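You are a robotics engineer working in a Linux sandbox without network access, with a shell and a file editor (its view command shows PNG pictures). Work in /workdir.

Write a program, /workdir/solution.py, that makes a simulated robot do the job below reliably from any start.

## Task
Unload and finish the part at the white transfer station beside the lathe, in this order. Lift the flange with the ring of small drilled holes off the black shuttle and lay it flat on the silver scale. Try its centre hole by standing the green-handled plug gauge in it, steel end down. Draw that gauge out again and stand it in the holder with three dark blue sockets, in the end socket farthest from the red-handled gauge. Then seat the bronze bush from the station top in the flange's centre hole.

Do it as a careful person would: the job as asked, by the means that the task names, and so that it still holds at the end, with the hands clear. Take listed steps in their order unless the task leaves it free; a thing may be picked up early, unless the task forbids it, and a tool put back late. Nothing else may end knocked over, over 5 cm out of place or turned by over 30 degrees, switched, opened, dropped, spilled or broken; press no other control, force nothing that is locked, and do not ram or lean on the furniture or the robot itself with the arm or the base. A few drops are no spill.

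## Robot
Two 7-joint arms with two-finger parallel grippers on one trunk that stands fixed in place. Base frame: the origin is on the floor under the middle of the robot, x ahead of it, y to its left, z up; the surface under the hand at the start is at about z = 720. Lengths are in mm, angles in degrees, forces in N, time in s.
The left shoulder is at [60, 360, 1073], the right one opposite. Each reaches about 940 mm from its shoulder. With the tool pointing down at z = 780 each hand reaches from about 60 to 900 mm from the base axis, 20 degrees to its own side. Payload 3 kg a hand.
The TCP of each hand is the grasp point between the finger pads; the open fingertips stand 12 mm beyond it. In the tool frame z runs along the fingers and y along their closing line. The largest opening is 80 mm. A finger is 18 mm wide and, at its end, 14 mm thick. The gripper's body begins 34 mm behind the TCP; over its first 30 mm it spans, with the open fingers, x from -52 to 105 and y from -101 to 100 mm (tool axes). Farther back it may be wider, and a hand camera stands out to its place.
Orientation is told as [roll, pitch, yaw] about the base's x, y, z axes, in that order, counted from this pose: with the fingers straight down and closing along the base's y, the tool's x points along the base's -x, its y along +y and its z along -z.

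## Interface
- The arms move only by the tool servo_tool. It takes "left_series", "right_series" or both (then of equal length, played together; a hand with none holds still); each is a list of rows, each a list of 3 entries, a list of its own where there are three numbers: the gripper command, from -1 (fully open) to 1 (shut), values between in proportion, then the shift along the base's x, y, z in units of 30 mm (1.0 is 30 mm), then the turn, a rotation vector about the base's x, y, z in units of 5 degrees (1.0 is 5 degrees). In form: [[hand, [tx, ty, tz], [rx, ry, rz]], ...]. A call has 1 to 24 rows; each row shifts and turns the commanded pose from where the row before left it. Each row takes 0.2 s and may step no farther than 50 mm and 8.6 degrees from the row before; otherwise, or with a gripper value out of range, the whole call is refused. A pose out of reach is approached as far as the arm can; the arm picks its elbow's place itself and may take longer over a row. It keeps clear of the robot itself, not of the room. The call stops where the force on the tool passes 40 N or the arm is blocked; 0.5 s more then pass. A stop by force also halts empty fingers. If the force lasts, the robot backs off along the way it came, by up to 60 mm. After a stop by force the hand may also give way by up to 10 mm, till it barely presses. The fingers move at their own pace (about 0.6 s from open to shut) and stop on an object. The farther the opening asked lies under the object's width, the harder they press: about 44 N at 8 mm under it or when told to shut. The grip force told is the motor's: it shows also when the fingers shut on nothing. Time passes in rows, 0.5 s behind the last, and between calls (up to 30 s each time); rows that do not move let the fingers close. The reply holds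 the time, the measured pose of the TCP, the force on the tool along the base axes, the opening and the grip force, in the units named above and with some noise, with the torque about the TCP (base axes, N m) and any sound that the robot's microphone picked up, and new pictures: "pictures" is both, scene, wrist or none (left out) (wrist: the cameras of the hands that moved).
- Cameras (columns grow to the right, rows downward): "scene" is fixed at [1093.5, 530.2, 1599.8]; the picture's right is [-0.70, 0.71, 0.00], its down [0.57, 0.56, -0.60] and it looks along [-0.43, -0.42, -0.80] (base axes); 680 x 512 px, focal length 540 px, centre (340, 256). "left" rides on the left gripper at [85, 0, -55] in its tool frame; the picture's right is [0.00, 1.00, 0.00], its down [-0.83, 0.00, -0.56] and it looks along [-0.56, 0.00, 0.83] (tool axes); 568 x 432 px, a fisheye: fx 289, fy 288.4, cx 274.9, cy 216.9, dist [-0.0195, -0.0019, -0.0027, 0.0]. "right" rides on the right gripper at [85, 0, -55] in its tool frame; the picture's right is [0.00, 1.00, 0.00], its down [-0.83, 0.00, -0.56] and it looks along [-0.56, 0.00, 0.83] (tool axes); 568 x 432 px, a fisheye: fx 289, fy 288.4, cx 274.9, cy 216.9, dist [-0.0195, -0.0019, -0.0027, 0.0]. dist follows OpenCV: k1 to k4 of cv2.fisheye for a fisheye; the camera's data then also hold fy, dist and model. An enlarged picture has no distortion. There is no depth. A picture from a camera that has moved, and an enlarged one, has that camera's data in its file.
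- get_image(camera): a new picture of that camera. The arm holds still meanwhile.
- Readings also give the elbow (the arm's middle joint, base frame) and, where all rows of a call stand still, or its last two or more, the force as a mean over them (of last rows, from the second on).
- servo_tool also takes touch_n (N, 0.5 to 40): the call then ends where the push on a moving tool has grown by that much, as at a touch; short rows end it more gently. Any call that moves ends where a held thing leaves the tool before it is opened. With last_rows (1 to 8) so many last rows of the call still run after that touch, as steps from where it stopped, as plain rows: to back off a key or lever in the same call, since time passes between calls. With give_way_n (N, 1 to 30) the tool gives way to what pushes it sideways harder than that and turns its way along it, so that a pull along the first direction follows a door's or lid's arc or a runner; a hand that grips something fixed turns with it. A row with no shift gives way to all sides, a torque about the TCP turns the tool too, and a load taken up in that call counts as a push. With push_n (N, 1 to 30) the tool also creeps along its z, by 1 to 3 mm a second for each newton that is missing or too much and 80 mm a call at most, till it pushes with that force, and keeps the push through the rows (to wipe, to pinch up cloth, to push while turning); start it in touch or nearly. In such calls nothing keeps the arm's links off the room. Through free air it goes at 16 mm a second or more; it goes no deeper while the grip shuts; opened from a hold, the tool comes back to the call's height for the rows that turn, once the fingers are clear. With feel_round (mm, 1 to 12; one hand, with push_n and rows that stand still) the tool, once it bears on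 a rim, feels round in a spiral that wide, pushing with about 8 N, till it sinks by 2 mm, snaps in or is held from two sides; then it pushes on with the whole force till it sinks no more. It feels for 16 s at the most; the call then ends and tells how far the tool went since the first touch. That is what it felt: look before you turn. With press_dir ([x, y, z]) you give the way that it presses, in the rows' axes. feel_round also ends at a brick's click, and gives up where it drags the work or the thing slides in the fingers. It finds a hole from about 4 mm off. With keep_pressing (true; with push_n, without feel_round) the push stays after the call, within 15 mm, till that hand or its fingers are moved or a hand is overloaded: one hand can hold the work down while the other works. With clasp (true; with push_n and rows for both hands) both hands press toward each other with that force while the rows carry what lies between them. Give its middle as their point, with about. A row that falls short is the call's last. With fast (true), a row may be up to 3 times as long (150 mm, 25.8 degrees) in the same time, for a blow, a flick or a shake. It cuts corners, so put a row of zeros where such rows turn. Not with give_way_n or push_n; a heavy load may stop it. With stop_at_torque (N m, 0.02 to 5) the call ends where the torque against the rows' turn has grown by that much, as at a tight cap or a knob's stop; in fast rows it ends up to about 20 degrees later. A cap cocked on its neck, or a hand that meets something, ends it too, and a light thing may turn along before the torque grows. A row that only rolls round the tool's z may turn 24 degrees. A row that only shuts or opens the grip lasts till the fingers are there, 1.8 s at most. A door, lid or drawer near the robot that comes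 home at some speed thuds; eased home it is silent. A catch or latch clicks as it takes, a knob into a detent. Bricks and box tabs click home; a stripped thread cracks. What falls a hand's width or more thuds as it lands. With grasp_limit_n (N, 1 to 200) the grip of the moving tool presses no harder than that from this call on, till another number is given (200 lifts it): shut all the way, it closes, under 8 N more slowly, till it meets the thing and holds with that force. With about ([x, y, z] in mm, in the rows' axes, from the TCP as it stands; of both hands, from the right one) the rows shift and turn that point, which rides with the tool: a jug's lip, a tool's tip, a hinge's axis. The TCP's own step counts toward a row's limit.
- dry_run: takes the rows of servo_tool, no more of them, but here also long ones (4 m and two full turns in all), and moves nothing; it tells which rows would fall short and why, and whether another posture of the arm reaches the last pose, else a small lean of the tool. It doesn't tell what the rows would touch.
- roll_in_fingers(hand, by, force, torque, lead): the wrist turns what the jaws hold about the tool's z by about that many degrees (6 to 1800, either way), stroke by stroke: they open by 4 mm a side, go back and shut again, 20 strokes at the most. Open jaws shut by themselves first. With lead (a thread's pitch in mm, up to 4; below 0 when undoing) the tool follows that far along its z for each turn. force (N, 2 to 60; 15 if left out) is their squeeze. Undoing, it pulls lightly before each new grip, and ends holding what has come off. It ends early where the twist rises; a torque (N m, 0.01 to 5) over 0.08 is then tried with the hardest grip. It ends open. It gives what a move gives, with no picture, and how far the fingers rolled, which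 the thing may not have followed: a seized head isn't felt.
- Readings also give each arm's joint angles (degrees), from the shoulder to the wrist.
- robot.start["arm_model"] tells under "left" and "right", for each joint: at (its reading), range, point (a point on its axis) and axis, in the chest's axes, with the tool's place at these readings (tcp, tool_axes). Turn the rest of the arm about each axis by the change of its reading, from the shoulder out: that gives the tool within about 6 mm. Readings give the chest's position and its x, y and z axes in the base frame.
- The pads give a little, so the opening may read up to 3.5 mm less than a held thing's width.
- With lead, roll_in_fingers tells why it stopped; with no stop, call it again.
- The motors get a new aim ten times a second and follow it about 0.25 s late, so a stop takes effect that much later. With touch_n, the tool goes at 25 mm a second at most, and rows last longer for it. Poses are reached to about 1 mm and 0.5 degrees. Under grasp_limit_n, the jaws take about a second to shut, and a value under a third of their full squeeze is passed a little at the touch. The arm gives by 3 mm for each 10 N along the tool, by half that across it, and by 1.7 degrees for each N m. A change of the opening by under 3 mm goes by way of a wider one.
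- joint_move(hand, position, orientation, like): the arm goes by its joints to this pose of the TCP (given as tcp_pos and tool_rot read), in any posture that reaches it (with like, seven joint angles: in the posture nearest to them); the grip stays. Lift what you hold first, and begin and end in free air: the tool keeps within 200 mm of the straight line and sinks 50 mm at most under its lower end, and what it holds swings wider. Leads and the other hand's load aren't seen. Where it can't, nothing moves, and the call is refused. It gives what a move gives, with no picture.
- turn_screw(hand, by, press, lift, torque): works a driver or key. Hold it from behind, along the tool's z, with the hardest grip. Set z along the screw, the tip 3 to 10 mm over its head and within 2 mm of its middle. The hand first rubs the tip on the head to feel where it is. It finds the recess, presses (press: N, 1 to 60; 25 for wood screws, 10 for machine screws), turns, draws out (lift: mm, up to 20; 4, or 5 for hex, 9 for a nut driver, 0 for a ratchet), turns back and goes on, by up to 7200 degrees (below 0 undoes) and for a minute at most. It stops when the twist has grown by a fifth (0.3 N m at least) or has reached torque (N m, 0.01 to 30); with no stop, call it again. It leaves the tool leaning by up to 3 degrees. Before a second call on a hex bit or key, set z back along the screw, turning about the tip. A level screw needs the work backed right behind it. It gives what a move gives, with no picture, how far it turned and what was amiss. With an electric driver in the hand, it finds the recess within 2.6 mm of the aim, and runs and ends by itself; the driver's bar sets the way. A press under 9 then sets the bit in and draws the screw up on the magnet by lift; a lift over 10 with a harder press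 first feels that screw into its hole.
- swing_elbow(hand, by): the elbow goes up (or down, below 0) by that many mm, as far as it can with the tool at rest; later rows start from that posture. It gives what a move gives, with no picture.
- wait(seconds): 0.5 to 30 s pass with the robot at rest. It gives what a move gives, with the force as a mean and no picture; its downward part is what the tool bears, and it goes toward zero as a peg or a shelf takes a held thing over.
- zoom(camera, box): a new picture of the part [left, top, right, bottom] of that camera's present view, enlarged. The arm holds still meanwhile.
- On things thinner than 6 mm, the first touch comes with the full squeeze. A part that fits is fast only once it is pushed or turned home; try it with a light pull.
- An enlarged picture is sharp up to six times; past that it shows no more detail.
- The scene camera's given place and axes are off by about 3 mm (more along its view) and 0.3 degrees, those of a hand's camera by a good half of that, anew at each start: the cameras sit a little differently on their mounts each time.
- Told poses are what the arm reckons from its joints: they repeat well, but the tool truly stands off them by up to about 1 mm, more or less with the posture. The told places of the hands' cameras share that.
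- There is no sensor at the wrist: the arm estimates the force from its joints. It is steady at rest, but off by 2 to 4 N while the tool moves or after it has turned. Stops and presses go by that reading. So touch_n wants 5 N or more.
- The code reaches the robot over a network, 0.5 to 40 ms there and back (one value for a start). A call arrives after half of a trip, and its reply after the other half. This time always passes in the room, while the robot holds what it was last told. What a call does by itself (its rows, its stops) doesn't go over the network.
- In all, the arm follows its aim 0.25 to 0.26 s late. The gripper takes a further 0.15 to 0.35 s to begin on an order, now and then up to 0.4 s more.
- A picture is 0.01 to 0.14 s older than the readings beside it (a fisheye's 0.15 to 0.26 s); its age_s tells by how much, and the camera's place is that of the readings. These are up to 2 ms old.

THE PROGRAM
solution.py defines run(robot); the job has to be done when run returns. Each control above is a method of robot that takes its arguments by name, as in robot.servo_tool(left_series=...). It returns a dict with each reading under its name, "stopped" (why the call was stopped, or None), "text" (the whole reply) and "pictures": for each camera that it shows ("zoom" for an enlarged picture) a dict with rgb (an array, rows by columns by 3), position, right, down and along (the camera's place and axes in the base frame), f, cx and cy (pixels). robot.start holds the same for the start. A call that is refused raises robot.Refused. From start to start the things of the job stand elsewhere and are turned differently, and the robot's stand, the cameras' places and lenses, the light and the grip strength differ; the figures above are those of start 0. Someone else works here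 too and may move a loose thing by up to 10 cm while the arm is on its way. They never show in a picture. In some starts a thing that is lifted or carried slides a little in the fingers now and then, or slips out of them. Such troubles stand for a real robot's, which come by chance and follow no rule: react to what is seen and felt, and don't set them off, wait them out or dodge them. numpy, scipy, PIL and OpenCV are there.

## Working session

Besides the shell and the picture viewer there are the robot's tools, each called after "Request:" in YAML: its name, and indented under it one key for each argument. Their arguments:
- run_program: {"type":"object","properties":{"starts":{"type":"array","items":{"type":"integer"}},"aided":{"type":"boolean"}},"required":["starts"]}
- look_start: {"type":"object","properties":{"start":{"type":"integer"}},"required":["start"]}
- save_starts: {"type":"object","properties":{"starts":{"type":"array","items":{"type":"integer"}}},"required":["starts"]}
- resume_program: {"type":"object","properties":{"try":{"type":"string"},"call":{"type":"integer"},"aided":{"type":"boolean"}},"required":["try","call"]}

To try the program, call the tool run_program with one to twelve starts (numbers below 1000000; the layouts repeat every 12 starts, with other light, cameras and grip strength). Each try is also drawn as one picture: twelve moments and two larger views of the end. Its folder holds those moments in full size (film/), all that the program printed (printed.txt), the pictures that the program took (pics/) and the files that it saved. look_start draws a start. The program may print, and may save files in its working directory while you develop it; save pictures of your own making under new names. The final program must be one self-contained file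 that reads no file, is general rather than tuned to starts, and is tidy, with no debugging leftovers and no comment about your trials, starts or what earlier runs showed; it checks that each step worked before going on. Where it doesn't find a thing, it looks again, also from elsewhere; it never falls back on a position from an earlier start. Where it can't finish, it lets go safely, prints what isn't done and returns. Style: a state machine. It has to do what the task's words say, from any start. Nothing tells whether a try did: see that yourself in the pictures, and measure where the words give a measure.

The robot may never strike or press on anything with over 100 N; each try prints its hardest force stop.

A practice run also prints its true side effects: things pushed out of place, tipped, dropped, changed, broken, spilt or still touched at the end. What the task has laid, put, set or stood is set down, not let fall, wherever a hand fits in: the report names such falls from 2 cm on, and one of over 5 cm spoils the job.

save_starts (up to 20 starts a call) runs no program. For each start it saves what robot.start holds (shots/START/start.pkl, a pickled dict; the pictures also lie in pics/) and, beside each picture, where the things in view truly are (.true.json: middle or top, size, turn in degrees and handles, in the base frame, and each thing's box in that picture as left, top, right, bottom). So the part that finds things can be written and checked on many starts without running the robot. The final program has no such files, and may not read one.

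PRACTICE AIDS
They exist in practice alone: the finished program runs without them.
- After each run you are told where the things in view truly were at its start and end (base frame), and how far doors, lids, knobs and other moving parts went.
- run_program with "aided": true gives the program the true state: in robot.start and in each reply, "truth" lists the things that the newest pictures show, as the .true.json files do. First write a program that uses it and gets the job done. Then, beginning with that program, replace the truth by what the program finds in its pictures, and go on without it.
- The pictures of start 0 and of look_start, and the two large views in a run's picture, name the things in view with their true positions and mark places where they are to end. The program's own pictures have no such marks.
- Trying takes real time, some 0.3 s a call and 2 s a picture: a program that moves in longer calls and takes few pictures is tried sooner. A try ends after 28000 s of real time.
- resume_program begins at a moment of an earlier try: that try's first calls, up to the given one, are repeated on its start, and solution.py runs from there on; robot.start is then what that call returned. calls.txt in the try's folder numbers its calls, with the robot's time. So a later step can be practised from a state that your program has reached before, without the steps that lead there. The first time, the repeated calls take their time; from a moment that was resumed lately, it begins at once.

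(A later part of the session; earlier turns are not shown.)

```bash
cd /workdir/dev; cat src/80_job*
```

```text
# ---------------------------------------------------------------- the job

SETBACKS_ALLOWED = 14
SAG_ROOM = 12.0
# The fingers have little play round the flange; these shifts, round it and outward, are tried in turn.
FLANGE_SHIFTS = np.array([(0, -0.4), (0, -1.6), (2, -1.2), (-2, -1.2), (0, 1.2), (3.5, -1), (-3.5, -1), (0, -3)])
LOOKOUT_HEIGHT = STATION_TOP + 255.0
LOOKOUTS = np.array([[-400, -120, 0], [-400, 80, 0], [-100, 40, 0], [-60, -240, 0], [-400, -330, 0]])


class Cell:
    """The robot at the station: it looks, and moves its arms clear of what it has seen."""

    def __init__(self, robot):
        self.robot = robot
        self.arms = [Arm(robot, name) for name in ("left", "right")]
        self.eyes = {arm: Camera(robot, arm.name, arm) for arm in self.arms}
        self.scene = Camera(robot, "scene")
        self.bench = Bench()
        self.held = self.hold = None

    def other(self, arm):
        return self.arms[arm is self.arms[0]]

    def nearer_arm(self, point):
        return min(self.arms, key=lambda arm: apart(arm.shoulder, point))

    def held_place(self):
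        return self.arm.tool @ np.linalg.inv(self.hold)

    def check_grip(self):
        if self.held:
            least, most = HANDLING[self.held].widths
            if not least < self.arm.width < most:
                thing, self.held = self.held, None
                self.bench.forget(thing, middle_of(thing, self.held_place()))
                raise Setback(f"the {thing} is not in the fingers")

    # Moving.

    def planner(self, arm):
        other = self.other(arm)
        load = load_of(self.held, self.hold) if self.held and arm is self.arm else NO_LOAD
        if self.held == GAUGE:
            load = np.vstack([load, load + [0, 0, SAG_ROOM, 0]])
        solids = self.bench.obstacles(self.held) + other.solids(other.pose)
        return Planner(arm, solids, max(arm.width, arm.opening), load)

    def went(self, stop):
        """Check that a move has run to its end, and that what was held still is."""
        self.check_grip()
        if stop:
            raise Setback(f"the arm did not get through ({stop})")

    def travel(self, arm, goal, short=0.0):
        """Go to a pose by a free way, slowly where there is little room; maybe stop short of it."""
        planner = self.planner(arm)
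        corners = planner.route(arm.aim, goal)
        if corners is None:
            raise Setback(f"the {arm.name} arm finds no free way")
        poses = np.vstack([planner.paced(a, b) for a, b in zip(corners, corners[1:])])
        poses = poses[:np.argmax(apart(poses, goal) < short) + 1] if short else poses
        self.went(arm.play([*poses, poses[-1]]))
        if np.abs(arm.pose - arm.aim).max() > 3:
            arm.aim = arm.pose

    def withdraw(self, enough=ROUTE_ROOM):
        """Go straight up till the hand and what it holds have enough room, or as far as that helps."""
        poses = shifted(self.arm.aim, np.outer(np.arange(0, 70, 5), UP))
        best = self.planner(self.arm).room(poses).clip(max=enough).argmax()
        if best:
            self.went(self.arm.slide(poses[best], pace=4))

    def park(self, arm):
        pose = np.r_[arm.shoulder + 520 * heading(20.0 * arm.side) + 10 * UP, 0, 0, 0]
        if np.abs(arm.aim - pose).max() > 10:
            self.travel(arm, pose)

    def engage(self, arm):
        """Make this the working arm, with the other out of its way."""
        self.park(self.other(arm))
        self.arm = arm

    # Looking.

    def take(self, camera):
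        blockers = [solid for arm in self.arms for solid in
                    (placed(hand_solids(arm.width), arm.tool) if arm is camera.arm else arm.solids(arm.pose))]
        return camera.take(blockers)

    def behind_load(self, view):
        if not self.held:
            return view
        view = copy.copy(view)
        view.blockers = view.blockers + placed(MODELS[self.held].solids, self.held_place())
        return view

    def glance(self, camera=None):
        """Take a view, with the working hand's camera if no other is named, and learn from it."""
        view = self.take(camera or self.eyes[self.arm])
        if self.held and not camera:
            self.measure_hold(view)
        self.bench.review(self.behind_load(view), [name for name in MODELS if name != self.held])
        return view

    def close_up(self, view, name, places):
        if name == FLANGE:
            return view
        return self.eyes[self.arm].enlarge(view, np.vstack([outline_points(name, place) for place in places]))

    def measure_hold(self, view):
        """See how the thing sits in the fingers: it may have slid, or swung about their closing line."""
        self.went(self.arm.play([self.arm.aim]))
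        bench, name, place, tool = self.bench, self.held, self.held_place(), self.arm.tool
        views = [self.close_up(view, name, [place])]
        fit = unless_outdone(bench.track(views, name, place, 4, SETTLED),
                             bench.track(views, name, place, 8, LOOSE), 0.12 if name == FLANGE else 0.05)
        for angles, stride in ((range(-24, 25, 8), 7), (range(-96, 97, 12), 12)):
            if fit.score > SURE_SCORE - 0.1 * (stride > 7):
                break
            swings = turned_about(origin_of(tool), turn(np.outer(angles, tool[:3, 1])))
            guesses = [swung @ frame(-UP * sag) @ place for swung in swings
                       for sag in range(0, 30 if name == GAUGE else 14, stride)]
            views = [self.close_up(view, name, guesses)]
            rough = best_fit(bench.measure(views, name, guess, 5, PINCHED) for guess in guesses
                             if bench.exposure(view, name, guess) > 0.3)
            fit = unless_outdone(fit, bench.track(views, name, rough.frame, 4, LOOSE), 0.1)
        if fit.score > FIND_SCORE:
            self.hold = np.linalg.inv(untwisted(fit.frame, place)) @ tool

    def inspect(self, name, view):
        """Measure a thing that is close to the working hand."""
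        place = self.bench.places[name]
        detail = self.close_up(view, name, [place])
        fit = self.bench.examine(self.behind_load(detail), name, place)
        if fit.score < KEEP_SCORE:
            self.bench.missing.add(name)
            raise Setback(f"the {name} is not where it was seen")
        self.bench.note(name, fit.frame, detail.grain(origin_of(place)))
        return self.bench.places[name]

    def look_over(self, point, yaw=None):
        """Look down on a point from above all that stands on the station."""
        yaw = self.arm.aim[5] if yaw is None else yaw
        backs, yaws = combinations([0, 70, 140, 210], yaw + np.arange(-270, 271, 15)).T
        spots = np.r_[point[:2], LOOKOUT_HEIGHT] - backs[:, None] * heading(yaws)
        poses = np.c_[spots, 0 * yaws, 0 * yaws, yaws]
        costs = 3 * tightness(self.planner(self.arm).room(poses)) + 0.4 * backs + 0.3 * np.abs(yaws - yaw)
        if costs.min() < np.inf:
            self.travel(self.arm, poses[costs.argmin()])
        return self.glance()

    def search(self, names):
        """Look for those of the things that are missing: where they were, then all over the station."""
        def lost():
            return [name for name in names if name in self.bench.missing and name != self.held]

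        if lost():
            self.glance(self.scene)
        points = [self.bench.last_seen[name] for name in lost() if name in self.bench.last_seen]
        points += list(carry_points(self.bench.station, LOOKOUTS))
        for point in points:
            if lost():
                self.engage(self.arm if self.held else self.nearer_arm(point))
                self.look_over(point)
            if lost():
                self.glance(self.scene)
        if lost() and not self.held:
            self.park(self.arm)
            view = self.glance(self.scene)
            for point in points:
                self.bench.review(self.scene.enlarge(view, point + ring(230, 50)[:, :3]), lost())
        if lost():
            raise Setback(f"not found: {', '.join(lost())}")


class Job(Cell):
    """The state machine.  Each state is a method that returns the next state."""

    def __init__(self, robot):
        super().__init__(robot)
        self.steps = list(STEPS)
        self.setbacks = Counter()
        self.failed_poses = []
        self.surveyed = self.centred = False
        self.way = self.rest = None

    def run(self):
        state = self.survey
        while state:
            try:
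                state = state()
            except (Setback, self.robot.Refused) as setback:
                print(f"Setback while going to {self.step.words}: {setback}.")
                state = self.retry(self.recover)

    def retry(self, state):
        self.setbacks[self.step] += 1
        return state if self.setbacks[self.step] <= SETBACKS_ALLOWED else self.give_up

    @property
    def step(self):
        return self.steps[0] if self.steps else STEPS[-1]

    @property
    def options(self):
        return Options(self.bench, self.step, [self.arm, self.other(self.arm)], self.failed_poses)

    @property
    def depth(self):
        return self.step.depth if self.way.support else 0.0

    def find_things(self):
        self.search([self.step.thing, self.step.support] + [RED_GAUGE] * (self.step is STOW_GAUGE))

    def in_hand(self):
        return [Way(0.0, self.arm, self.arm.aim, self.hold)]

    def best_way(self):
        self.find_things()
        if self.held:
            return self.options.best_way(self.in_hand())
        return self.options.way_from(self.bench.places[self.step.thing])

    def choose_way(self):
        way = self.best_way()
        if way.cost == np.inf:
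            self.bench.missing.update([self.step.thing, self.step.support])
            raise Setback(f"no hand can take the {self.step.thing} there")
        self.way = way
        self.engage(way.arm)

    def is_done(self, step):
        place = self.bench.places[step.thing]
        miss = origin_of(np.linalg.inv(seat_of(step, self.bench.places)) @ place)
        on_seat = scale_margin(miss) > -14 if step is LAY_FLANGE else np.hypot(*miss[:2]) < 7
        return on_seat and abs(miss[2]) < 5 and slant(axis_of(place)) < (5 if step is LAY_FLANGE else 10)

    # The states.

    def survey(self):
        """Find the station and the things on it."""
        views = [self.take(camera) for camera in (self.scene, *self.eyes.values())]
        for arm, yaw in itertools.product(self.arms, (-20, 15, -55)):
            if self.bench.find_station(views):
                break
            self.engage(arm)
            self.travel(arm, np.r_[arm.shoulder + 520 * heading(yaw * arm.side) + 30 * UP, 0, 0, yaw * arm.side])
            views = [self.take(camera) for camera in (self.scene, self.eyes[arm])]
        if self.bench.station is None:
            print("The station was not found.")
            return self.give_up
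        middle = carry_points(self.bench.station, np.array([[-260.0, -100.0, 0.0]]))[0]
        self.engage(self.nearer_arm(middle))
        overview = self.look_over(middle, bearing(self.bench.station[:3, 0]) - 90 * self.arm.side)
        fit = self.bench.fit_station([overview, *views[1:]], STANDING)
        if fit.score > KEEP_SCORE:
            self.bench.station = fit.frame
        self.scene.correct(self.bench.station, self.bench.fit_station(views[:1], (8, 8, 8, 0, 0, 0)))
        for view in views[::-1]:
            self.bench.review(view, [name for name in MODELS if name in self.bench.missing])
        self.surveyed = True
        return self.locate

    def locate(self):
        """See where the step's things are now, and choose a hand and a hold."""
        way = self.best_way()
        point = self.bench.last_seen[self.step.thing]
        if way.cost == np.inf:
            self.engage(self.nearer_arm(point))
            self.look_over(point, self.arm.aim[5] + 75 * (-1) ** self.setbacks[self.step])
        elif apart(way.arm.pose, way.pick) > 60:
            self.engage(way.arm)
            self.look_over(point, way.pick[5])
        if self.step.support == FLANGE and not self.is_done(LAY_FLANGE):
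            self.steps.insert(0, LAY_FLANGE)
            return self.retry(self.verify)
        self.choose_way()
        return self.approach

    def approach(self):
        """Bring the open fingers over the thing, and measure it from there."""
        thing, arm, way = self.step.thing, self.arm, self.way
        expected = self.bench.places[thing]
        arm.opening = HANDLING[thing].opening
        self.travel(arm, raised(way.pick, HOVER))
        seen = untwisted(self.inspect(thing, self.glance()), expected)
        if self.is_done(self.step) and thing != FLANGE:
            return self.verify
        pose = arm.poses(seen @ np.linalg.inv(expected) @ frame_of(way.pick))
        if has_fallen(thing, expected):
            pose[3:5] = way.pick[3:5]
        planner = self.options.planner(arm)
        if (planner.length(pose, way.pick) > 25 or axis_of(seen) @ axis_of(expected) < 0.95
                or planner.room(planner.line(arm.aim, pose)).min() < 2):
            raise Setback(f"the {thing} or something near it is not where it was seen")
        self.way = way._replace(pick=pose)
        return self.grip

    def grip(self):
        """Lower the fingers round the thing and shut them."""
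        thing, arm, pose = self.step.thing, self.arm, self.way.pick
        place = self.bench.places[thing]
        way_in, goals = 25 * UP, [pose]
        if thing == FLANGE:
            way_in = 28 * axis_of(place)
            along = unit(np.cross(way_in, pose[:3] - origin_of(place)))
            goals = shifted(pose, FLANGE_SHIFTS @ [along, np.cross(along, axis_of(place))])
        self.failed_poses.append(pose)
        self.went(arm.slide(shifted(pose, 1.5 * way_in)))
        for goal in goals:
            self.went(arm.settle(shifted(goal, way_in)))
            if arm.feel(goal, within=4):
                break
        else:
            raise Setback(f"the fingers met something before they were round the {thing}")
        arm.set_fingers(0.0)
        self.held, self.hold = thing, self.way.hold
        self.check_grip()
        self.failed_poses.pop()
        hanging = thing == GAUGE and slant(axis_of(self.held_place())) < 5
        return self.swing_up if hanging and has_fallen(thing, place) else self.lift

    def swing_up(self):
        """Raise the handle of a fallen gauge in a light grip, so that it swings upright on its plug."""
        arm, place = self.arm, self.bench.places[GAUGE]
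        hinge = unit(np.cross(axis_of(place), UP))
        pivot = origin_of(place) - PLUG_RADIUS * np.cross(hinge, axis_of(place))
        spoke = arm.pose[:3] - 4 * UP - pivot
        arc = turn(np.outer(np.linspace(0, slant(axis_of(place)), 36), hinge)) @ spoke - spoke
        paths = [shifted(arm.aim, arc * [share, share, 1.03]) for share in (0.9, 0.5, 0.0)]
        planner = self.options.planner(arm)
        arm.set_fingers(0.0, LIGHT_GRIP)
        self.went(arm.play(max(paths, key=lambda path: min(planner.room(path[4:]).min(), 10))))
        arm.set_fingers(0.0)
        return self.lift

    def lift(self):
        """Lift the thing clear, and see how it is held."""
        self.went(self.arm.slide(raised(self.arm.aim, LIFT), pace=4))
        self.bench.forget(self.held, self.arm.pose[:3])
        self.glance()
        return self.carry

    def carry(self):
        """Bring the thing over its resting place, with a look ahead on the way."""
        for short in (150.0, 0.0):
            self.choose_way()
            self.withdraw(LEAST_ROOM)
            self.travel(self.arm, raised(self.way.put, LIFT), short)
            if short:
                self.glance(self.scene)
                self.glance()
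        self.rest = frame_of(self.way.put) @ np.linalg.inv(self.hold)
        return self.align

    def align(self):
        """Line the thing up just over its resting place, by sight."""
        arm, way = self.arm, self.way
        for _ in range(4):
            view = self.glance()
            if self.depth:
                self.inspect(way.support, view)
                self.rest = frame(origin_of(seat_of(self.step, self.bench.places)), self.rest[:3, :3])
            home = arm.poses(self.rest @ self.hold)
            planner = self.options.planner(arm, self.hold, way.support)
            if planner.length(home, way.put) > 20 or planner.room(home[None])[0] < 1:
                raise Setback(f"the {self.held} has slid, or its resting place has moved")
            goal = raised(home, self.depth + 6)
            miss = np.linalg.norm(goal[:3] - arm.pose[:3])
            self.went(arm.settle(goal))
            if miss < 2.5 or not self.depth:
                break
        return self.check_scale if way.support == SCALE else self.enter if way.side else self.lower

    def check_scale(self):
        """Make sure that the scale is still under the flange; else go back to where it can be seen."""
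        place = self.bench.places[SCALE]
        views = [self.behind_load(self.take(camera)) for camera in (self.eyes[self.arm], self.scene)]
        fit = self.bench.track(views, SCALE, place)
        there = fit.score > FIND_SCORE and apart(origin_of(fit.frame), origin_of(place)) < 8
        if not there and self.setbacks[self.step] < 4:
            self.bench.missing.add(SCALE)
            self.went(self.arm.slide(raised(self.way.put, LIFT)))
            self.travel(self.arm, self.way.pick)
            raise Setback("the scale is not where it was seen")
        return self.lower

    def enter(self):
        """Dip the edge of the tilted thing into the bore, and right it against the bore's wall."""
        def pose(ahead, height, tilt=ENTRY_TILT):
            return self.arm.poses(self.rest @ entry(self.way.side, ahead, self.depth + height, tilt) @ self.hold)

        self.went(self.arm.settle(pose(-4.5, 3)))
        righting = [pose(ahead, -3, tilt) for ahead, tilt in np.linspace((2, ENTRY_TILT), (3.5, 0), 12)]
        self.went(self.arm.play([*np.linspace(pose(-4.5, 3), pose(-4.5, -3), 5),
                                 *np.linspace(pose(-4.5, -3), pose(2, -3), 6), *righting, pose(2.7, -3, 0)]))
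        return self.lower

    def lower(self):
        """Lower the thing until it bears on its support, or is well inside it."""
        arm = self.arm
        home = arm.poses(self.rest @ self.hold)
        down = arm.feel(raised(arm.aim, home[2] - 8 - arm.aim[2]), within=8 + max(self.depth - 11, 6),
                        forces=(10, 14, 19))
        self.check_grip()
        if not down:
            self.failed_poses.append(self.way.put)
            raise Setback(f"the {self.held} does not go down")
        if self.way.side:
            dragged = frame((origin_of(self.held_place()) - origin_of(self.rest)) * [1, 1, 0])
            self.rest = dragged @ self.rest
            self.bench.note(FLANGE, dragged @ self.bench.places[FLANGE])
        return self.release

    def release(self):
        """Let go, and draw the fingers clear."""
        arm, thing = self.arm, self.held
        if self.depth:
            self.went(arm.slide(raised(arm.aim, 1.5)))
        arm.set_fingers(HANDLING[thing].opening)
        self.held = None
        self.bench.note(thing, self.rest if slant(axis_of(self.rest)) > 40 else frame(origin_of(self.rest)))
        if thing == BUSH and self.way.support:
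            return self.press_home
        self.went(arm.slide(raised(arm.aim, HOVER), pace=5))
        if self.way.support:
            return self.verify
        self.glance()
        return self.retry(self.locate)

    def press_home(self):
        """Push the bush down with the fingertips until its collar bears."""
        arm = self.arm
        self.went(arm.slide(raised(arm.aim, 20), pace=5))
        arm.set_fingers(12.0)
        tip = carry_points(arm.tool, FINGERTIP * UP[None])[0]
        self.went(arm.slide(shifted(arm.aim, (origin_of(self.rest) - tip) * [1, 1, 0])))
        arm.feel(raised(arm.aim, origin_of(self.rest)[2] + BUSH_TOP - 6 - tip[2]), within=8, forces=(14, 20))
        self.went(arm.slide(raised(arm.aim, HOVER - 10)))
        arm.set_fingers(FULL_OPENING)
        return self.verify

    def verify(self):
        """Check that the thing rests by itself where it should."""
        step = self.step
        self.robot.wait(seconds=1.5)
        if step is LAY_FLANGE:
            self.bench.missing.add(SCALE)
            self.inspect(FLANGE, self.look_over(self.bench.last_seen[FLANGE]))
        else:
            view = self.glance()
            self.inspect(step.thing, view)
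            self.inspect(step.support, view)
        self.find_things()
        if not self.is_done(step):
            raise Setback(f"the {step.thing} does not rest where it should")
        if step is LAY_FLANGE and not self.centred and self.can_centre():
            self.centred = True
            return self.locate
        print(f"Done: {step.words}.")
        self.steps.pop(0)
        return self.locate if self.steps else self.finish

    def can_centre(self):
        """Whether a new hold would bring the flange clearly nearer to the middle of the scale."""
        way = self.options.direct(self.options.picks(self.bench.places[FLANGE]))
        if way.cost == np.inf:
            return False
        scale, flange = (origin_of(self.bench.places[name]) for name in (SCALE, FLANGE))
        return apart(origin_of(frame_of(way.put) @ np.linalg.inv(way.hold)), scale) < apart(flange, scale) - 20

    def recover(self):
        """Get clear, and take the step up again."""
        if not self.held:
            self.arm.set_fingers(max(self.arm.opening, HANDLING[self.step.thing].opening))
        self.withdraw()
        return self.carry if self.held else self.locate if self.surveyed else self.survey

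    def finish(self):
        self.look_over(origin_of(self.bench.places[FLANGE]))
        self.park(self.arm)
        print("The job is done.")

    def give_up(self):
        """Set down what is held, get clear, and tell what is left."""
        arm, troubles = self.arm, (Setback, self.robot.Refused)
        if self.held:
            with contextlib.suppress(*troubles, StopIteration):
                self.withdraw()
                self.travel(arm, raised(next(self.options.stopovers(self.in_hand()))[0].put, HOVER))
            with contextlib.suppress(*troubles):
                arm.feel(raised(arm.aim, STATION_TOP - arm.aim[2]), within=0)
        with contextlib.suppress(*troubles):
            self.held = None
            arm.set_fingers(max(arm.opening, HANDLING[self.step.thing].opening))
            arm.slide(raised(arm.aim, HOVER), pace=5)
            self.park(arm)
        print("Not done: " + "; ".join(step.words for step in self.steps) + ".")


def run(robot):
    Job(robot).run()
```

```bash
cd /workdir/dev; cat src/70_handling*
```

```text
# ---------------------------------------------------------------- how things are taken and put

# A step takes a thing to a support, where it sinks by that depth.
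Step = namedtuple("Step", "thing support depth words")
LAY_FLANGE, TRY_BORE, STOW_GAUGE, SEAT_BUSH = STEPS = (
    Step(FLANGE, SCALE, 0.0, "lay the flange on the scale"),
    Step(GAUGE, FLANGE, BORE_MOUTH, "stand the green gauge in the flange's centre hole"),
    Step(GAUGE, HOLDER, SOCKET_TOP - SOCKET_FLOOR, "stand the green gauge in the holder"),
    Step(BUSH, FLANGE, COLLAR_SEAT, "seat the bush in the flange"),
)

# A hold is the tool's frame in the thing's frame; the fingers close along the thing's y.
# For each thing: its usual holds with their costs, the heights and pitches of a hold that is still
# good for the job, the opening to take it with, its widths in the fingers, the thing as spheres,
# the leans at which it may be let go at a stopover, and the grips for when it has fallen.
Handling = namedtuple("Handling", "holds heights pitches opening widths load leans grips")

# A grip is at a height along a fallen thing, with the fingers up to so far askew.
# A makeshift grip only serves to bring the thing into the open.
Grip = namedtuple("Grip", "height skew makeshift")


def pitched_holds(height, costs):
    return [(frame_of([0, 0, height, 0, pitch, 0]), cost) for pitch, cost in costs.items()]


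def wreath(radius, z, count, size):
    return np.c_[ring(radius, z, count=count)[:, :3], np.full(count, size)]


HANDLING = {
    # One finger goes into the centre hole and the other over the rim.
    FLANGE: Handling([(frame_of([0, side * 51.5, 20, 0, 0, 0]), 0) for side in (-1, 1)],
                     (0, 50), (-45, 45), FULL_OPENING, (70.0, 79.0),
                     np.vstack([wreath(83, 29, 24, 8), wreath(55, 34, 8, 14), wreath(22, 11, 8, 11)]), (0,), []),
    GAUGE: Handling(pitched_holds(92, {20: 0, 10: 3, 28: 3, 0: 8, 36: 10, 50: 25, -20: 25}),
                    (70, 112), (-30, 55), 44.0, (11.0, 33.0),
                    np.vstack([balls(16, [0], [0], [14, 26]), balls(10, [0], [0], range(46, 107, 15))]), (0, 94),
                    [Grip(101, 30, False), Grip(85, 30, False), Grip(105, 45, True), Grip(78, 45, True),
                     Grip(52, 30, True), Grip(17, 15, True)]),
    # A bush that is upside down is first laid on its side.
    BUSH: Handling(pitched_holds(31, {10: 0, 0: 1, 20: 3, 28: 8, -12: 8, 35: 15, 48: 30}),
                   (23, 38), (-18, 38), 52.0, (22.0, 46.0), balls(18, [0], [0], [16]),
                   (0, 11, 22, 85, 100, 113, 180), [Grip(26, 15, False), Grip(14, 90, True)]),
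}
HOVER, LIFT = 45.0, 55.0
SPINS = spin(np.arange(0.0, 360.0, 10.0))
ENTRY_TILT = 11.0

# A way tells which arm takes the thing in which pose, how it then holds it, and in which pose it
# puts it on which support (None for a stopover on the station top), tilting it to which side.
Way = namedtuple("Way", "cost arm pick hold put support side", defaults=[np.inf] + [None] * 6)


def cheapest(ways):
    return min(ways, key=lambda way: way.cost, default=Way())


def resting_place(way):
    """Where the thing comes to rest when it is let go."""
    place = frame_of(way.put) @ np.linalg.inv(way.hold)
    return place if slant(axis_of(place)) > 40 else frame(origin_of(place))


def tightness(room):
    return np.where(room < LEAST_ROOM, np.inf, (30.0 - room).clip(0) ** 2 / 20)


def has_fallen(name, place):
    return name != FLANGE and slant(axis_of(place)) > 12


def load_of(name, hold):
    load = HANDLING[name].load
    return np.c_[carry_points(np.linalg.inv(hold), load[:, :3]), load[:, 3]]


def leaned(name, angle):
    """The frame of a thing that touches the ground leaning about its y."""
    place = frame(np.zeros(3), turn([0, angle, 0]))
    return frame(-UP * carry_points(place, MODELS[name].hull)[:, 2].min()) @ place if angle else place


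def lined_up(axis, point, height, tool):
    """The hold on a fallen thing; it turns about the gripped point to line up with the fingers."""
    across = tool[:3, 1]
    if abs(axis @ across) > 0.71:
        axis, across = across * np.sign(axis @ across), unit(np.cross(UP, across))
    else:
        axis = unit(axis - (axis @ across) * across)
    return np.linalg.inv(frame(point - height * axis, np.c_[np.cross(across, axis), across, axis])) @ tool


def entry(side, ahead, height, tilt):
    """A plug's frame, counted from its seat, as it leans over its low edge to one side along y."""
    return (frame([0, side * ahead, height])
            @ turned_about([0, side * PLUG_RADIUS, 0], turn([-side * tilt, 0, 0])))


def scale_margin(points):
    """How far a hub at these points of the scale's frame is from the edge and from the tare key."""
    edge_gap = np.min(SCALE_HALF - np.abs(points[..., :2]), axis=-1)
    return np.minimum(edge_gap, apart(points, TARE_KEY) - 25) - HUB_RADIUS


def seat_of(step, places):
    """Where the step's thing belongs."""
    if step.support == SCALE:
        return places[SCALE] @ frame(UP * SCALE_TOP)
    if step.support == FLANGE:
        return places[FLANGE] @ frame(UP * (BORE_MOUTH - step.depth))
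    ends = sockets(places[HOLDER])[::2]
    return ends[apart(origin_of(ends), origin_of(places[RED_GAUGE])).argmax()]


class Options:
    """The ways to take a step's thing and to put it down, as things stand.

    The first arm is preferred, and poses near those that have failed are not.
    """

    def __init__(self, bench, step, arms, failed):
        self.bench, self.step, self.arms, self.failed = bench, step, arms, failed
        self.thing, self.handling = step.thing, HANDLING[step.thing]

    def planner(self, arm, hold=None, support=None):
        beneath = {None: (), HOLDER: (HOLDER,)}.get(support, (FLANGE, SCALE))
        load = NO_LOAD if hold is None else load_of(self.thing, hold)
        return Planner(arm, self.bench.obstacles(self.thing, *beneath), self.handling.opening, load, down=True)

    def best_pose(self, planner, frames, costs, holds, yaw):
        """Choose one of a thing's frames, with room for all the holds; give the first hold's pose there."""
        tools = frames @ holds[0]
        poses = planner.build.poses(tools)
        costs = (costs + 0.02 * np.abs(poses[:, 5] - yaw) + 25 * np.abs(tools[:, 2, 1])
                 + sum(20 * (planner.length(poses, pose) < 20) for pose in self.failed)
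                 + np.where(slant(-axis_of(tools)) > 70, np.inf, 0))
        bound = costs + tightness(planner.build.posture(poses).slack)
        live = np.argsort(bound)[:min(500, np.isfinite(bound).sum())]
        live = live[planner.room(poses[live]) >= LEAST_ROOM] if len(live) else live
        if not len(live):
            return None, np.inf
        poses = poses[live]
        passes = [raised(poses, height) for height in (0.0, LIFT / 2, LIFT)]
        passes += [planner.build.poses(frames[live] @ hold) for hold in holds[1:]]
        room = np.min([planner.room(each) for each in passes], axis=0)
        roofed = np.min([planner.room(raised(poses, height)) for height in (90, 130)], axis=0) < 0
        totals = costs[live] + tightness(room) + 6 * roofed
        return poses[totals.argmin()], totals.min()

    def upright_picks(self, arm, place):
        for hold, cost in self.handling.holds:
            pose, cost = self.best_pose(self.planner(arm), place @ SPINS, cost, [hold], arm.aim[5])
            yield Way(cost, arm, pose, hold)

    def fallen_picks(self, arm, place, grip):
        axis = axis_of(place)
        if slant(axis) > 160:
            grip = grip._replace(height=6.0, skew=90)
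        point = origin_of(place) + grip.height * axis
        swings = self.thing == GAUGE and not grip.makeshift
        rises, asides, rolls, skews, flips = combinations(
            (4.5, 7.5) if self.thing == GAUGE else (0, 3.5, 7), (0, -5, 5) if grip.makeshift else (0,),
            (0, -16, 16) if grip.makeshift else (0,), range(-grip.skew, grip.skew + 1, 15), (0, 180)).T
        yaws = bearing(axis) + flips + skews
        points = point + np.outer(rises, UP) + asides[:, None] * heading(yaws + 90)
        costs = rises + np.abs(asides) + (slant(axis) < 160) * wrap(skews, 90) ** 2 / 30
        planner = self.planner(arm)
        for pitch in (0, 15, -15, 30, -25, 42):
            tools = frame_of(np.c_[points, rolls, np.full(len(yaws), pitch), yaws])
            pose, cost = self.best_pose(planner, tools, costs + 0.3 * abs(pitch), [np.eye(4)], arm.aim[5])
            if cost < (np.inf if grip.makeshift else 60):
                yield Way(cost, arm, pose, lined_up(UP if swings else axis, point, grip.height, frame_of(pose)))

    def picks(self, place, makeshift=False):
        """The ways to take the thing, the best first."""
        picks = []
        for rank, arm in enumerate(self.arms):
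            ways = self.upright_picks(arm, place)
            if has_fallen(self.thing, place):
                ways = [way for grip in self.handling.grips if grip.makeshift == makeshift
                        for way in self.fallen_picks(arm, place, grip)]
            picks += [way._replace(cost=way.cost + 4 * rank) for way in ways if way.cost < np.inf]
        return sorted(picks, key=lambda way: way.cost)

    def to_support(self, way):
        step, hold = self.step, way.hold
        _, _, height, _, pitch, _ = pose_of(hold)
        if (axis_of(hold)[2] > 0 or height != np.clip(height, *self.handling.heights)
                or pitch != np.clip(pitch, *self.handling.pitches)):
            return
        points = np.zeros((1, 3))
        if step.support == SCALE:
            points = lattice(range(-60, 61, 6), range(-84, 85, 6))
            points = points[scale_margin(points) > -10]
        frames = (seat_of(step, self.bench.places) @ frame(points)[:, None] @ SPINS).reshape(-1, 4, 4)
        costs = np.repeat(2 * apart(points, (0, 0)) - 3 * scale_margin(points).clip(max=0), len(SPINS))
        planner = self.planner(way.arm, hold, step.support)
        for side in (-1, 1) if step.support == FLANGE else (0,):
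            holds = [hold, entry(side, 4, step.depth - 3, ENTRY_TILT) @ hold] if side else [hold]
            pose, cost = self.best_pose(planner, frames, costs, holds, way.pick[5])
            yield way._replace(cost=way.cost + cost, put=pose, support=step.support, side=side)

    def to_spot(self, way, spot):
        planner = self.planner(way.arm, way.hold)
        for lean, sense in itertools.product(self.handling.leans, (1, -1)):
            hold = leaned(self.thing, sense * lean) @ way.hold
            pose, cost = self.best_pose(planner, spot @ SPINS, 1.5 * lean, [hold], way.pick[5])
            if cost < np.inf:
                return way._replace(cost=way.cost + cost, put=pose, support=None, side=0)
        return Way()

    def direct(self, picks):
        return cheapest(way for pick in picks for way in self.to_support(pick))

    def stopovers(self, picks):
        """Ways to places on the open part of the station top, the roomiest first."""
        grid = lattice(range(-440, 101, 30), range(-335, -109, 25))
        points = carry_points(self.bench.station, grid)
        room = np.min([grid[:, 1] - STATION_Y[0],
                       *(solid.distance(points + UP * height)
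                         for solid in self.bench.solids(self.thing) for height in (5, 45))], axis=0)
        order = np.argsort(0.02 * apart(points, picks[0].pick) - room.clip(max=70))
        for spot in frame(points[order[room[order] > 28]][:30]):
            way = cheapest(self.to_spot(pick, spot) for pick in picks)
            if way.cost < np.inf:
                yield way, spot

    def best_way(self, picks):
        """Straight to the support if that can be done, else to a place from which it can."""
        way = self.direct(picks)
        if way.cost < np.inf or not picks:
            return way
        ways = (way._replace(cost=way.cost + self.onward_cost(way, spot)) for way, spot in self.stopovers(picks[:14]))
        return cheapest(itertools.islice((way for way in ways if way.cost < np.inf), 4))

    def onward_cost(self, way, spot):
        rest = resting_place(way)
        cost = cheapest(self.picks(rest)).cost if has_fallen(self.thing, rest) else 0.0
        return cost + self.direct(self.picks(spot)).cost if cost < np.inf else cost

    def way_from(self, place):
        way = self.best_way(self.picks(place))
        if way.cost == np.inf and has_fallen(self.thing, place):
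            return self.best_way(self.picks(place, makeshift=True))
        return way
```

```bash
cd /workdir/dev; cat src/10_geometry.py src/20_vision.py
```

```text
"""Lay the flange on the scale, try its bore with the green gauge, stow the gauge, seat the bush.

Lengths are in mm, angles in degrees, forces in N.  A pose is [x, y, z, roll, pitch, yaw]
of a TCP in the base frame; a frame is a 4 x 4 matrix.
"""
import contextlib
import copy
import itertools
from collections import Counter, namedtuple

import cv2
import numpy as np
from scipy.spatial.transform import Rotation

UP = np.array([0.0, 0.0, 1.0])
TOOL_DOWN = np.diag([-1.0, 1.0, -1.0])


# ---------------------------------------------------------------- geometry

def unit(v):
    return v / (np.linalg.norm(v, axis=-1, keepdims=True) + 1e-12)


def dot(a, b):
    return np.sum(a * b, axis=-1)


def wrap(angle, period=360.0):
    return (angle + period / 2) % period - period / 2


def bearing(v):
    return np.degrees(np.arctan2(v[..., 1], v[..., 0]))


def heading(angle):
    a = np.radians(angle)
    return np.stack([np.cos(a), np.sin(a), 0 * a], axis=-1)


def apart(a, b):
    """Distance as seen from above."""
    return np.linalg.norm(np.asarray(a)[..., :2] - np.asarray(b)[..., :2], axis=-1)


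def slant(axis):
    return np.degrees(np.arccos(np.clip(axis[..., 2], -1, 1)))


def turn(vector):
    return Rotation.from_rotvec(vector, degrees=True).as_matrix()


def swing(a, b):
    """The smallest rotation that takes direction a to direction b."""
    return Rotation.align_vectors([b], [a])[0].as_matrix()


def frame(origin, axes=np.eye(3)):
    origin = np.asarray(origin, float)
    f = np.zeros(np.broadcast_shapes(origin.shape[:-1], axes.shape[:-2]) + (4, 4))
    f[..., :3, :3], f[..., :3, 3], f[..., 3, 3] = axes, origin, 1
    return f


def spin(angles):
    return frame(np.zeros(3), turn(np.multiply.outer(angles, UP)))


def turned_about(point, axes):
    return frame(point, axes) @ frame(-np.asarray(point, float))


def origin_of(f):
    return f[..., :3, 3]


def axis_of(f):
    return f[..., :3, 2]


def untwisted(f, like):
    """The frame of a round thing, turned about its z to come nearest to another frame."""
    return frame(origin_of(f), swing(axis_of(like), axis_of(f)) @ like[:3, :3])


def carry_points(f, points):
    """Points given in a frame (or in each of several), in that frame's parent."""
    return points @ np.swapaxes(f[..., :3, :3], -1, -2) + f[..., None, :3, 3]


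def frame_of(pose):
    pose = np.asarray(pose, float)
    axes = Rotation.from_euler("xyz", pose[..., 3:].reshape(-1, 3), degrees=True).as_matrix()
    return frame(pose[..., :3], axes.reshape(pose.shape[:-1] + (3, 3)) @ TOOL_DOWN)


def pose_of(f):
    axes = (f[..., :3, :3] @ TOOL_DOWN).reshape(-1, 3, 3)
    angles = Rotation.from_matrix(axes).as_euler("xyz", degrees=True)
    return np.concatenate([origin_of(f), angles.reshape(f.shape[:-2] + (3,))], axis=-1)


def shifted(pose, step):
    step = np.asarray(step, float)
    return pose + np.concatenate([step, 0 * step], axis=-1)


def raised(pose, height):
    return shifted(pose, UP * height)


class Solid(namedtuple("Solid", "frame half corner")):
    """A box whose upright edges may be rounded, up to a cylinder."""

    def within(self, parent):
        return Solid(parent @ self.frame, self.half, self.corner)

    def distance(self, points):
        q = np.abs((points - origin_of(self.frame)) @ self.frame[:3, :3]) - self.half
        x, y, z = q[..., 0] + self.corner, q[..., 1] + self.corner, q[..., 2]
        side = np.hypot(x.clip(0), y.clip(0)) + np.maximum(x, y).clip(max=0) - self.corner
        return np.hypot(side.clip(0), z.clip(0)) + np.maximum(side, z).clip(max=0)

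    def hides(self, eye, points):
        """Whether the sight lines from the eye to the points pass through the solid."""
        lines = points - eye
        length = np.linalg.norm(lines, axis=-1)
        rays = lines / length[:, None]
        middle = origin_of(self.frame) - eye
        near = np.flatnonzero(middle @ middle - (rays @ middle) ** 2 < self.half @ self.half)
        gone = np.zeros(len(near))
        hidden = np.zeros(len(points), bool)
        for _ in range(24):
            gap = self.distance(eye + gone[:, None] * rays[near])
            hidden[near[gap < 0]] = True
            gone = gone + gap + 1.0
            going = (gap >= 0) & (gone < length[near])
            near, gone = near[going], gone[going]
            if not len(near):
                break
        return hidden


def box(xs, ys, zs, corner=0.0):
    spans = np.array([xs, ys, zs], float)
    return Solid(frame(spans.mean(axis=1)), np.ptp(spans, axis=1) / 2, corner)


def drum(radius, zs, x=0.0, y=0.0):
    return box((x - radius, x + radius), (y - radius, y + radius), zs, radius)


def rod(a, b, radius):
    half = np.linalg.norm(b - a) / 2 + radius * 0.8
    return drum(radius, (-half, half)).within(frame((a + b) / 2, swing(UP, b - a)))


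def combinations(*choices):
    return np.array(list(itertools.product(*choices)), float)


def lattice(xs, ys):
    return combinations(xs, ys, [0])


def balls(radius, xs, ys, zs):
    """A lattice of spheres, each [x, y, z, radius]."""
    return combinations(xs, ys, zs, [radius])


def placed(solids, parent):
    return [solid.within(parent) for solid in solids]


# ---------------------------------------------------------------- pictures

def colour_cast(picture):
    """The tint of a camera and its light, taking most of the workshop to be grey."""
    colours = picture["rgb"].reshape(-1, 3).astype(float)
    colours = colours[(colours.min(axis=1) > 15) & (colours.max(axis=1) < 245)]
    return np.median(colours / colours.mean(axis=1, keepdims=True), axis=0)


class View:
    """A picture with its camera, and the solids that stand in its way."""

    def __init__(self, picture, eye, cast=1.0, blockers=()):
        self.rgb = (picture["rgb"] / cast).astype(np.float32)
        self.eye = np.asarray(eye, float)
        self.axes = np.array([picture["right"], picture["down"], picture["along"]], float)
        self.focal = np.array([picture["f"], picture.get("fy", picture["f"])])
        self.centre = np.array([picture["cx"], picture["cy"]]) - 0.5
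        fisheye = picture.get("model") == "fisheye"
        self.lens = np.r_[np.asarray(picture["dist"])[::-1], 1.0] if fisheye else None
        self.size = np.array(self.rgb.shape[1::-1])
        self.blockers = list(blockers)
        self.smooth = cv2.GaussianBlur(self.rgb, (0, 0), 0.8)
        self.hsv = cv2.cvtColor(self.smooth / 255, cv2.COLOR_RGB2HSV)

    def toward(self, point, radius, solids):
        """This view with just those blockers and solids that may hide something near a point."""
        line = np.linspace(self.eye, point, 60)
        view = copy.copy(self)
        view.blockers = [solid for solid in [*self.blockers, *solids]
                         if np.any(solid.distance(line) < np.linspace(12, radius + 12, 60))]
        return view

    def pixels(self, points):
        local = (points - self.eye) @ self.axes.T
        across, depth = local[..., :2], local[..., 2:]
        if self.lens is None:
            return self.centre + self.focal * across / np.maximum(depth, 1.0)
        off = np.linalg.norm(across, axis=-1, keepdims=True) + 1e-9
        angle = np.minimum(np.arctan2(off, depth), 1.6)
        return self.centre + self.focal * across / off * angle * np.polyval(self.lens, angle ** 2)

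    def rays(self, pixels):
        across = (pixels - self.centre) / self.focal
        off = np.linalg.norm(across, axis=-1, keepdims=True) + 1e-9
        angle = np.arctan(off)
        if self.lens is not None:
            for _ in range(8):
                angle = off / np.polyval(self.lens, angle ** 2)
        return np.concatenate([across / off * np.sin(angle), np.cos(angle)], axis=-1) @ self.axes

    def at_height(self, pixels, z):
        rays = self.rays(pixels)
        return self.eye + rays * (z - self.eye[2]) / np.minimum(rays[..., 2:], -1e-3)

    def grain(self, point):
        """Millimetres to a pixel at that point."""
        return np.linalg.norm(point - self.eye, axis=-1) / self.focal[0]

    def frames(self, points):
        pixels = self.pixels(points)
        inside = np.all((pixels > 2) & (pixels < self.size - 3), axis=-1)
        if self.lens is not None:
            inside &= np.linalg.norm((pixels - self.centre) / self.focal, axis=-1) < 1.0
        return inside

    def sees(self, points, solids=()):
        seen = self.frames(points)
        for solid in [*self.blockers, *solids]:
            seen[seen] = ~solid.hides(self.eye, points[seen])
        return seen

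    def sample(self, pixels, image=None):
        image = self.smooth if image is None else image
        return cv2.remap(image, pixels.astype(np.float32), None, cv2.INTER_LINEAR,
                         borderMode=cv2.BORDER_REPLICATE)


class Paint(namedtuple("Paint", "hue spread saturation")):
    def shows(self, hsv):
        hue, saturation, value = np.moveaxis(hsv, -1, 0)
        return ((np.abs(wrap(hue - self.hue)) < self.spread) & (saturation > self.saturation)
                & (saturation * value > 0.015)).astype(np.uint8)


# An outline is an array of edge points, each [x, y, z, tangent x, y, z, shade].  With shade 1
# the side to the left of the tangent is the brighter one, with -1 the darker, with 0 either.

def ring(radius, z, shade=0, count=48, x=0.0, y=0.0):
    angles = np.arange(count) * 360.0 / count
    return np.c_[radius * heading(angles) + [x, y, z], heading(angles + 90), np.full(count, shade)]


def edge(a, b, shade=0, count=10):
    a, b = np.asarray(a, float), np.asarray(b, float)
    points = a + (np.arange(count)[:, None] + 0.5) / count * (b - a)
    return np.c_[points, np.tile(unit(b - a), (count, 1)), np.full(count, shade)]


def polygon(corners, shade=0, count=10):
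    return np.vstack([edge(a, b, shade, count) for a, b in zip(corners, np.roll(corners, -1, 0))])


def facing(outline, eye):
    """Which points of an anticlockwise level outline have their outer wall toward the eye."""
    return dot(np.cross(outline[:, 3:6], UP), eye - outline[:, :3]) > 0


def flanks(radius, zs, eye, count=8):
    """The two silhouette lines of a cylinder about z."""
    spread = np.degrees(np.arccos(min(1.0, radius / (np.hypot(*eye[:2]) + 1e-9))))
    feet = radius * heading(bearing(eye) + np.array([-spread, spread]))
    return np.vstack([edge(p + UP * zs[0], p + UP * zs[1], 0, count) for p in feet])


Match = namedtuple("Match", "view points normals pixels misses weights")
Fit = namedtuple("Fit", "frame score")
NO_FIT = Fit(np.eye(4), 0.0)


def best_fit(fits):
    return max(fits, key=lambda fit: fit.score, default=NO_FIT)


def unless_outdone(fit, rival, margin):
    return rival if rival.score > fit.score + margin else fit


def match_edges(view, shape, place, reach):
    """Find, within reach, the picture's edge for each visible outline point of a shape."""
    eye = (view.eye - origin_of(place)) @ place[:3, :3]
    outline = shape.outline(eye)
    points = carry_points(place, outline[:, :3])
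    seen = view.sees(points, placed(shape.core, place))
    if seen.sum() < 6:
        return None
    outline, points = outline[seen], points[seen]
    pixels = view.pixels(points)
    tangents = unit(view.pixels(points + 0.1 * outline[:, 3:6] @ place[:3, :3].T) - pixels)
    normals = tangents[:, ::-1] * [1, -1]
    span = float(np.clip(reach / np.median(view.grain(points)), 2.0, 40.0))
    steps = np.arange(-np.ceil(span) - 1.5, np.ceil(span) + 1.6, 0.5)
    line = pixels[:, None] + steps[:, None] * normals[:, None]
    profile = sum(view.sample(line + k * tangents[:, None]) for k in (-1.5, 0, 1.5)) / 3
    change = (profile[:, 4:] - profile[:, :-4]) @ shape.channels
    steps = steps[2:-2]
    shade = outline[:, 6:]
    strength = np.where(shade == 0, np.linalg.norm(change, axis=-1), shade * change[..., 0])
    before, middle, after = strength[:, :-2], strength[:, 1:-1], strength[:, 2:]
    peaks = (middle >= before) & (middle > after) & (middle > 1.5)
    merit = peaks * np.sqrt(middle.clip(0)) * np.exp(-0.7 * (steps[1:-1] / span) ** 2)
    best = np.arange(len(points)), merit.argmax(axis=1)
    bend = np.minimum(before[best] - 2 * middle[best] + after[best], -1e-6)
    misses = steps[1:-1][best[1]] + np.clip(0.25 * (before[best] - after[best]) / bend, -0.5, 0.5)
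    found = pixels + misses[:, None] * normals
    ends = view.sample(found[:, None] + np.array([[-2.0], [2.0]]) * tangents[:, None]) @ shape.channels
    askew = np.linalg.norm(ends[:, 1] - ends[:, 0], axis=-1) / 2 / middle[best].clip(1e-3)
    weights = peaks[best] * np.clip(middle[best] / 5.0, 0, 1) * np.clip(2.2 - 2 * askew, 0, 1)
    return Match(view, outline[:, :3], normals, found, misses, weights)


def nudged(place, change):
    return place @ frame(change[:3], turn(change[3:]))


def fit_shape(views, shape, guess, freedom, reach):
    """Lay a shape's outline on the edges in the views.

    freedom tells how far the shape may be off the guess, along and about its own axes.
    The score is the share of the visible outline that lies on an edge.
    """
    freedom = np.asarray(freedom, float)
    free = np.flatnonzero(freedom)
    change = np.zeros(6)

    def misses_at(trial):
        place = nudged(guess, trial)
        return np.concatenate([dot(m.view.pixels(carry_points(place, m.points)) - m.pixels, m.normals)
                               for m in matches])

    for share in (1.0, 0.7, 0.45, 0.25, 0.12, 0.0):
        matches = [match_edges(view, shape, nudged(guess, change), max(reach * share, 0.8))
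                   for view in views]
        matches = [m for m in matches if m]
        if not matches:
            return Fit(guess, 0.0)
        weights = np.concatenate([m.weights for m in matches])
        misses = misses_at(change)
        slopes = np.stack([(misses_at(change + 0.01 * np.eye(6)[k]) - misses) / 0.01 for k in free], 1)
        for _ in range(4):
            spread = max(0.5, 1.2 * np.median(np.abs(misses[weights >= np.median(weights)])))
            trust = weights / (1 + (misses / spread) ** 2) ** 2 / spread ** 2
            prior = freedom[free] ** -2.0
            step = -np.linalg.solve(slopes.T @ (slopes * trust[:, None]) + np.diag(prior),
                                    slopes.T @ (trust * misses) + prior * change[free])
            change[free] += step
            misses = misses + slopes @ step
    place = nudged(guess, change)
    slack = np.concatenate([np.full(len(m.points), max(1.1, shape.slack / m.view.grain(origin_of(place))))
                            for m in matches])
    return Fit(place, float(np.mean(weights * (np.abs(misses) < slack))))


def edge_maps(image, valid, count=24):
    """How clearly the image brightens in each of count directions, then the same for either sense."""
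    slope = np.dstack([cv2.Sobel(image, -1, 1, 0), cv2.Sobel(image, -1, 0, 1)])
    strength = np.linalg.norm(slope, axis=-1)
    clarity = valid * strength / (strength + 3 * np.median(strength[valid]) + 1.0)
    agreement = unit(slope) @ heading(np.arange(count) * 360.0 / count)[:, :2].T.astype(np.float32)
    maps = cv2.dilate(clarity[..., None] * (10 * agreement - 9).clip(0), np.ones((3, 3)))
    maps = np.moveaxis(maps, -1, 0)
    return np.ascontiguousarray([maps, np.maximum(maps, np.roll(maps, count // 2, axis=0))])


def sweep(view, shape, plane, xs, ys, yaws, cell, count):
    """The likeliest places for a shape that stands level within a rectangle of a plane."""
    outline = shape.outline(UP * 1e4)
    top = np.median(outline[:, 2])
    outline = outline[np.abs(outline[:, 2] - top) < 2 * cell]
    rim = int(np.hypot(outline[:, 0], outline[:, 1]).max() / cell) + 2
    along, across = (np.arange(low - rim * cell, high + rim * cell, cell) for low, high in (xs, ys))
    grid = np.stack(np.broadcast_arrays(along, across[:, None], top), axis=-1)
    points = carry_points(plane, grid.reshape(-1, 3))
    valid = view.frames(points).reshape(grid.shape[:2])
    if not valid.any():
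        return []
    image = view.sample(view.pixels(points.reshape(grid.shape))) @ shape.channels[:, 0].astype(np.float32)
    maps = edge_maps(cv2.GaussianBlur(image, (0, 0), 0.7), valid)
    grid = grid[rim:-rim, rim:-rim] * [1, 1, 0]
    windows = np.lib.stride_tricks.sliding_window_view(maps, grid.shape[:2], axis=(2, 3))
    either = (outline[:, 6] == 0).astype(int)
    brighter = bearing(outline[:, 3:6]) + np.where(outline[:, 6] < 0, -90, 90)
    votes = []
    for yaw in yaws:
        cells = np.rint(carry_points(spin(yaw), outline[:, :3]) / cell).astype(int) + rim
        ways = np.rint((brighter + yaw) / 360 * maps.shape[1]).astype(int) % maps.shape[1]
        votes.append(sum(windows[index] for index in zip(either, ways, cells[:, 1], cells[:, 0])))
    best, best_yaw = np.max(votes, axis=0), np.argmax(votes, axis=0)
    places = []
    while len(places) < count and best.max() > 0.15 * len(outline):
        peak = np.unravel_index(best.argmax(), best.shape)
        places.append(plane @ frame(grid[peak]) @ spin(yaws[best_yaw[peak]]))
        best[apart(grid, grid[peak]) < 5 * cell] = 0
    return places


def blobs(view, paint):
    """The pixels of each patch of this paint, the largest first."""
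    mask = cv2.morphologyEx(paint.shows(view.hsv), cv2.MORPH_OPEN, np.ones((3, 3)))
    _, labels, stats, _ = cv2.connectedComponentsWithStats(mask)
    areas = stats[1:, cv2.CC_STAT_AREA]
    return [np.argwhere(labels == k + 1)[:, ::-1] for k in np.argsort(-areas)[:25] if areas[k] > 25]
```

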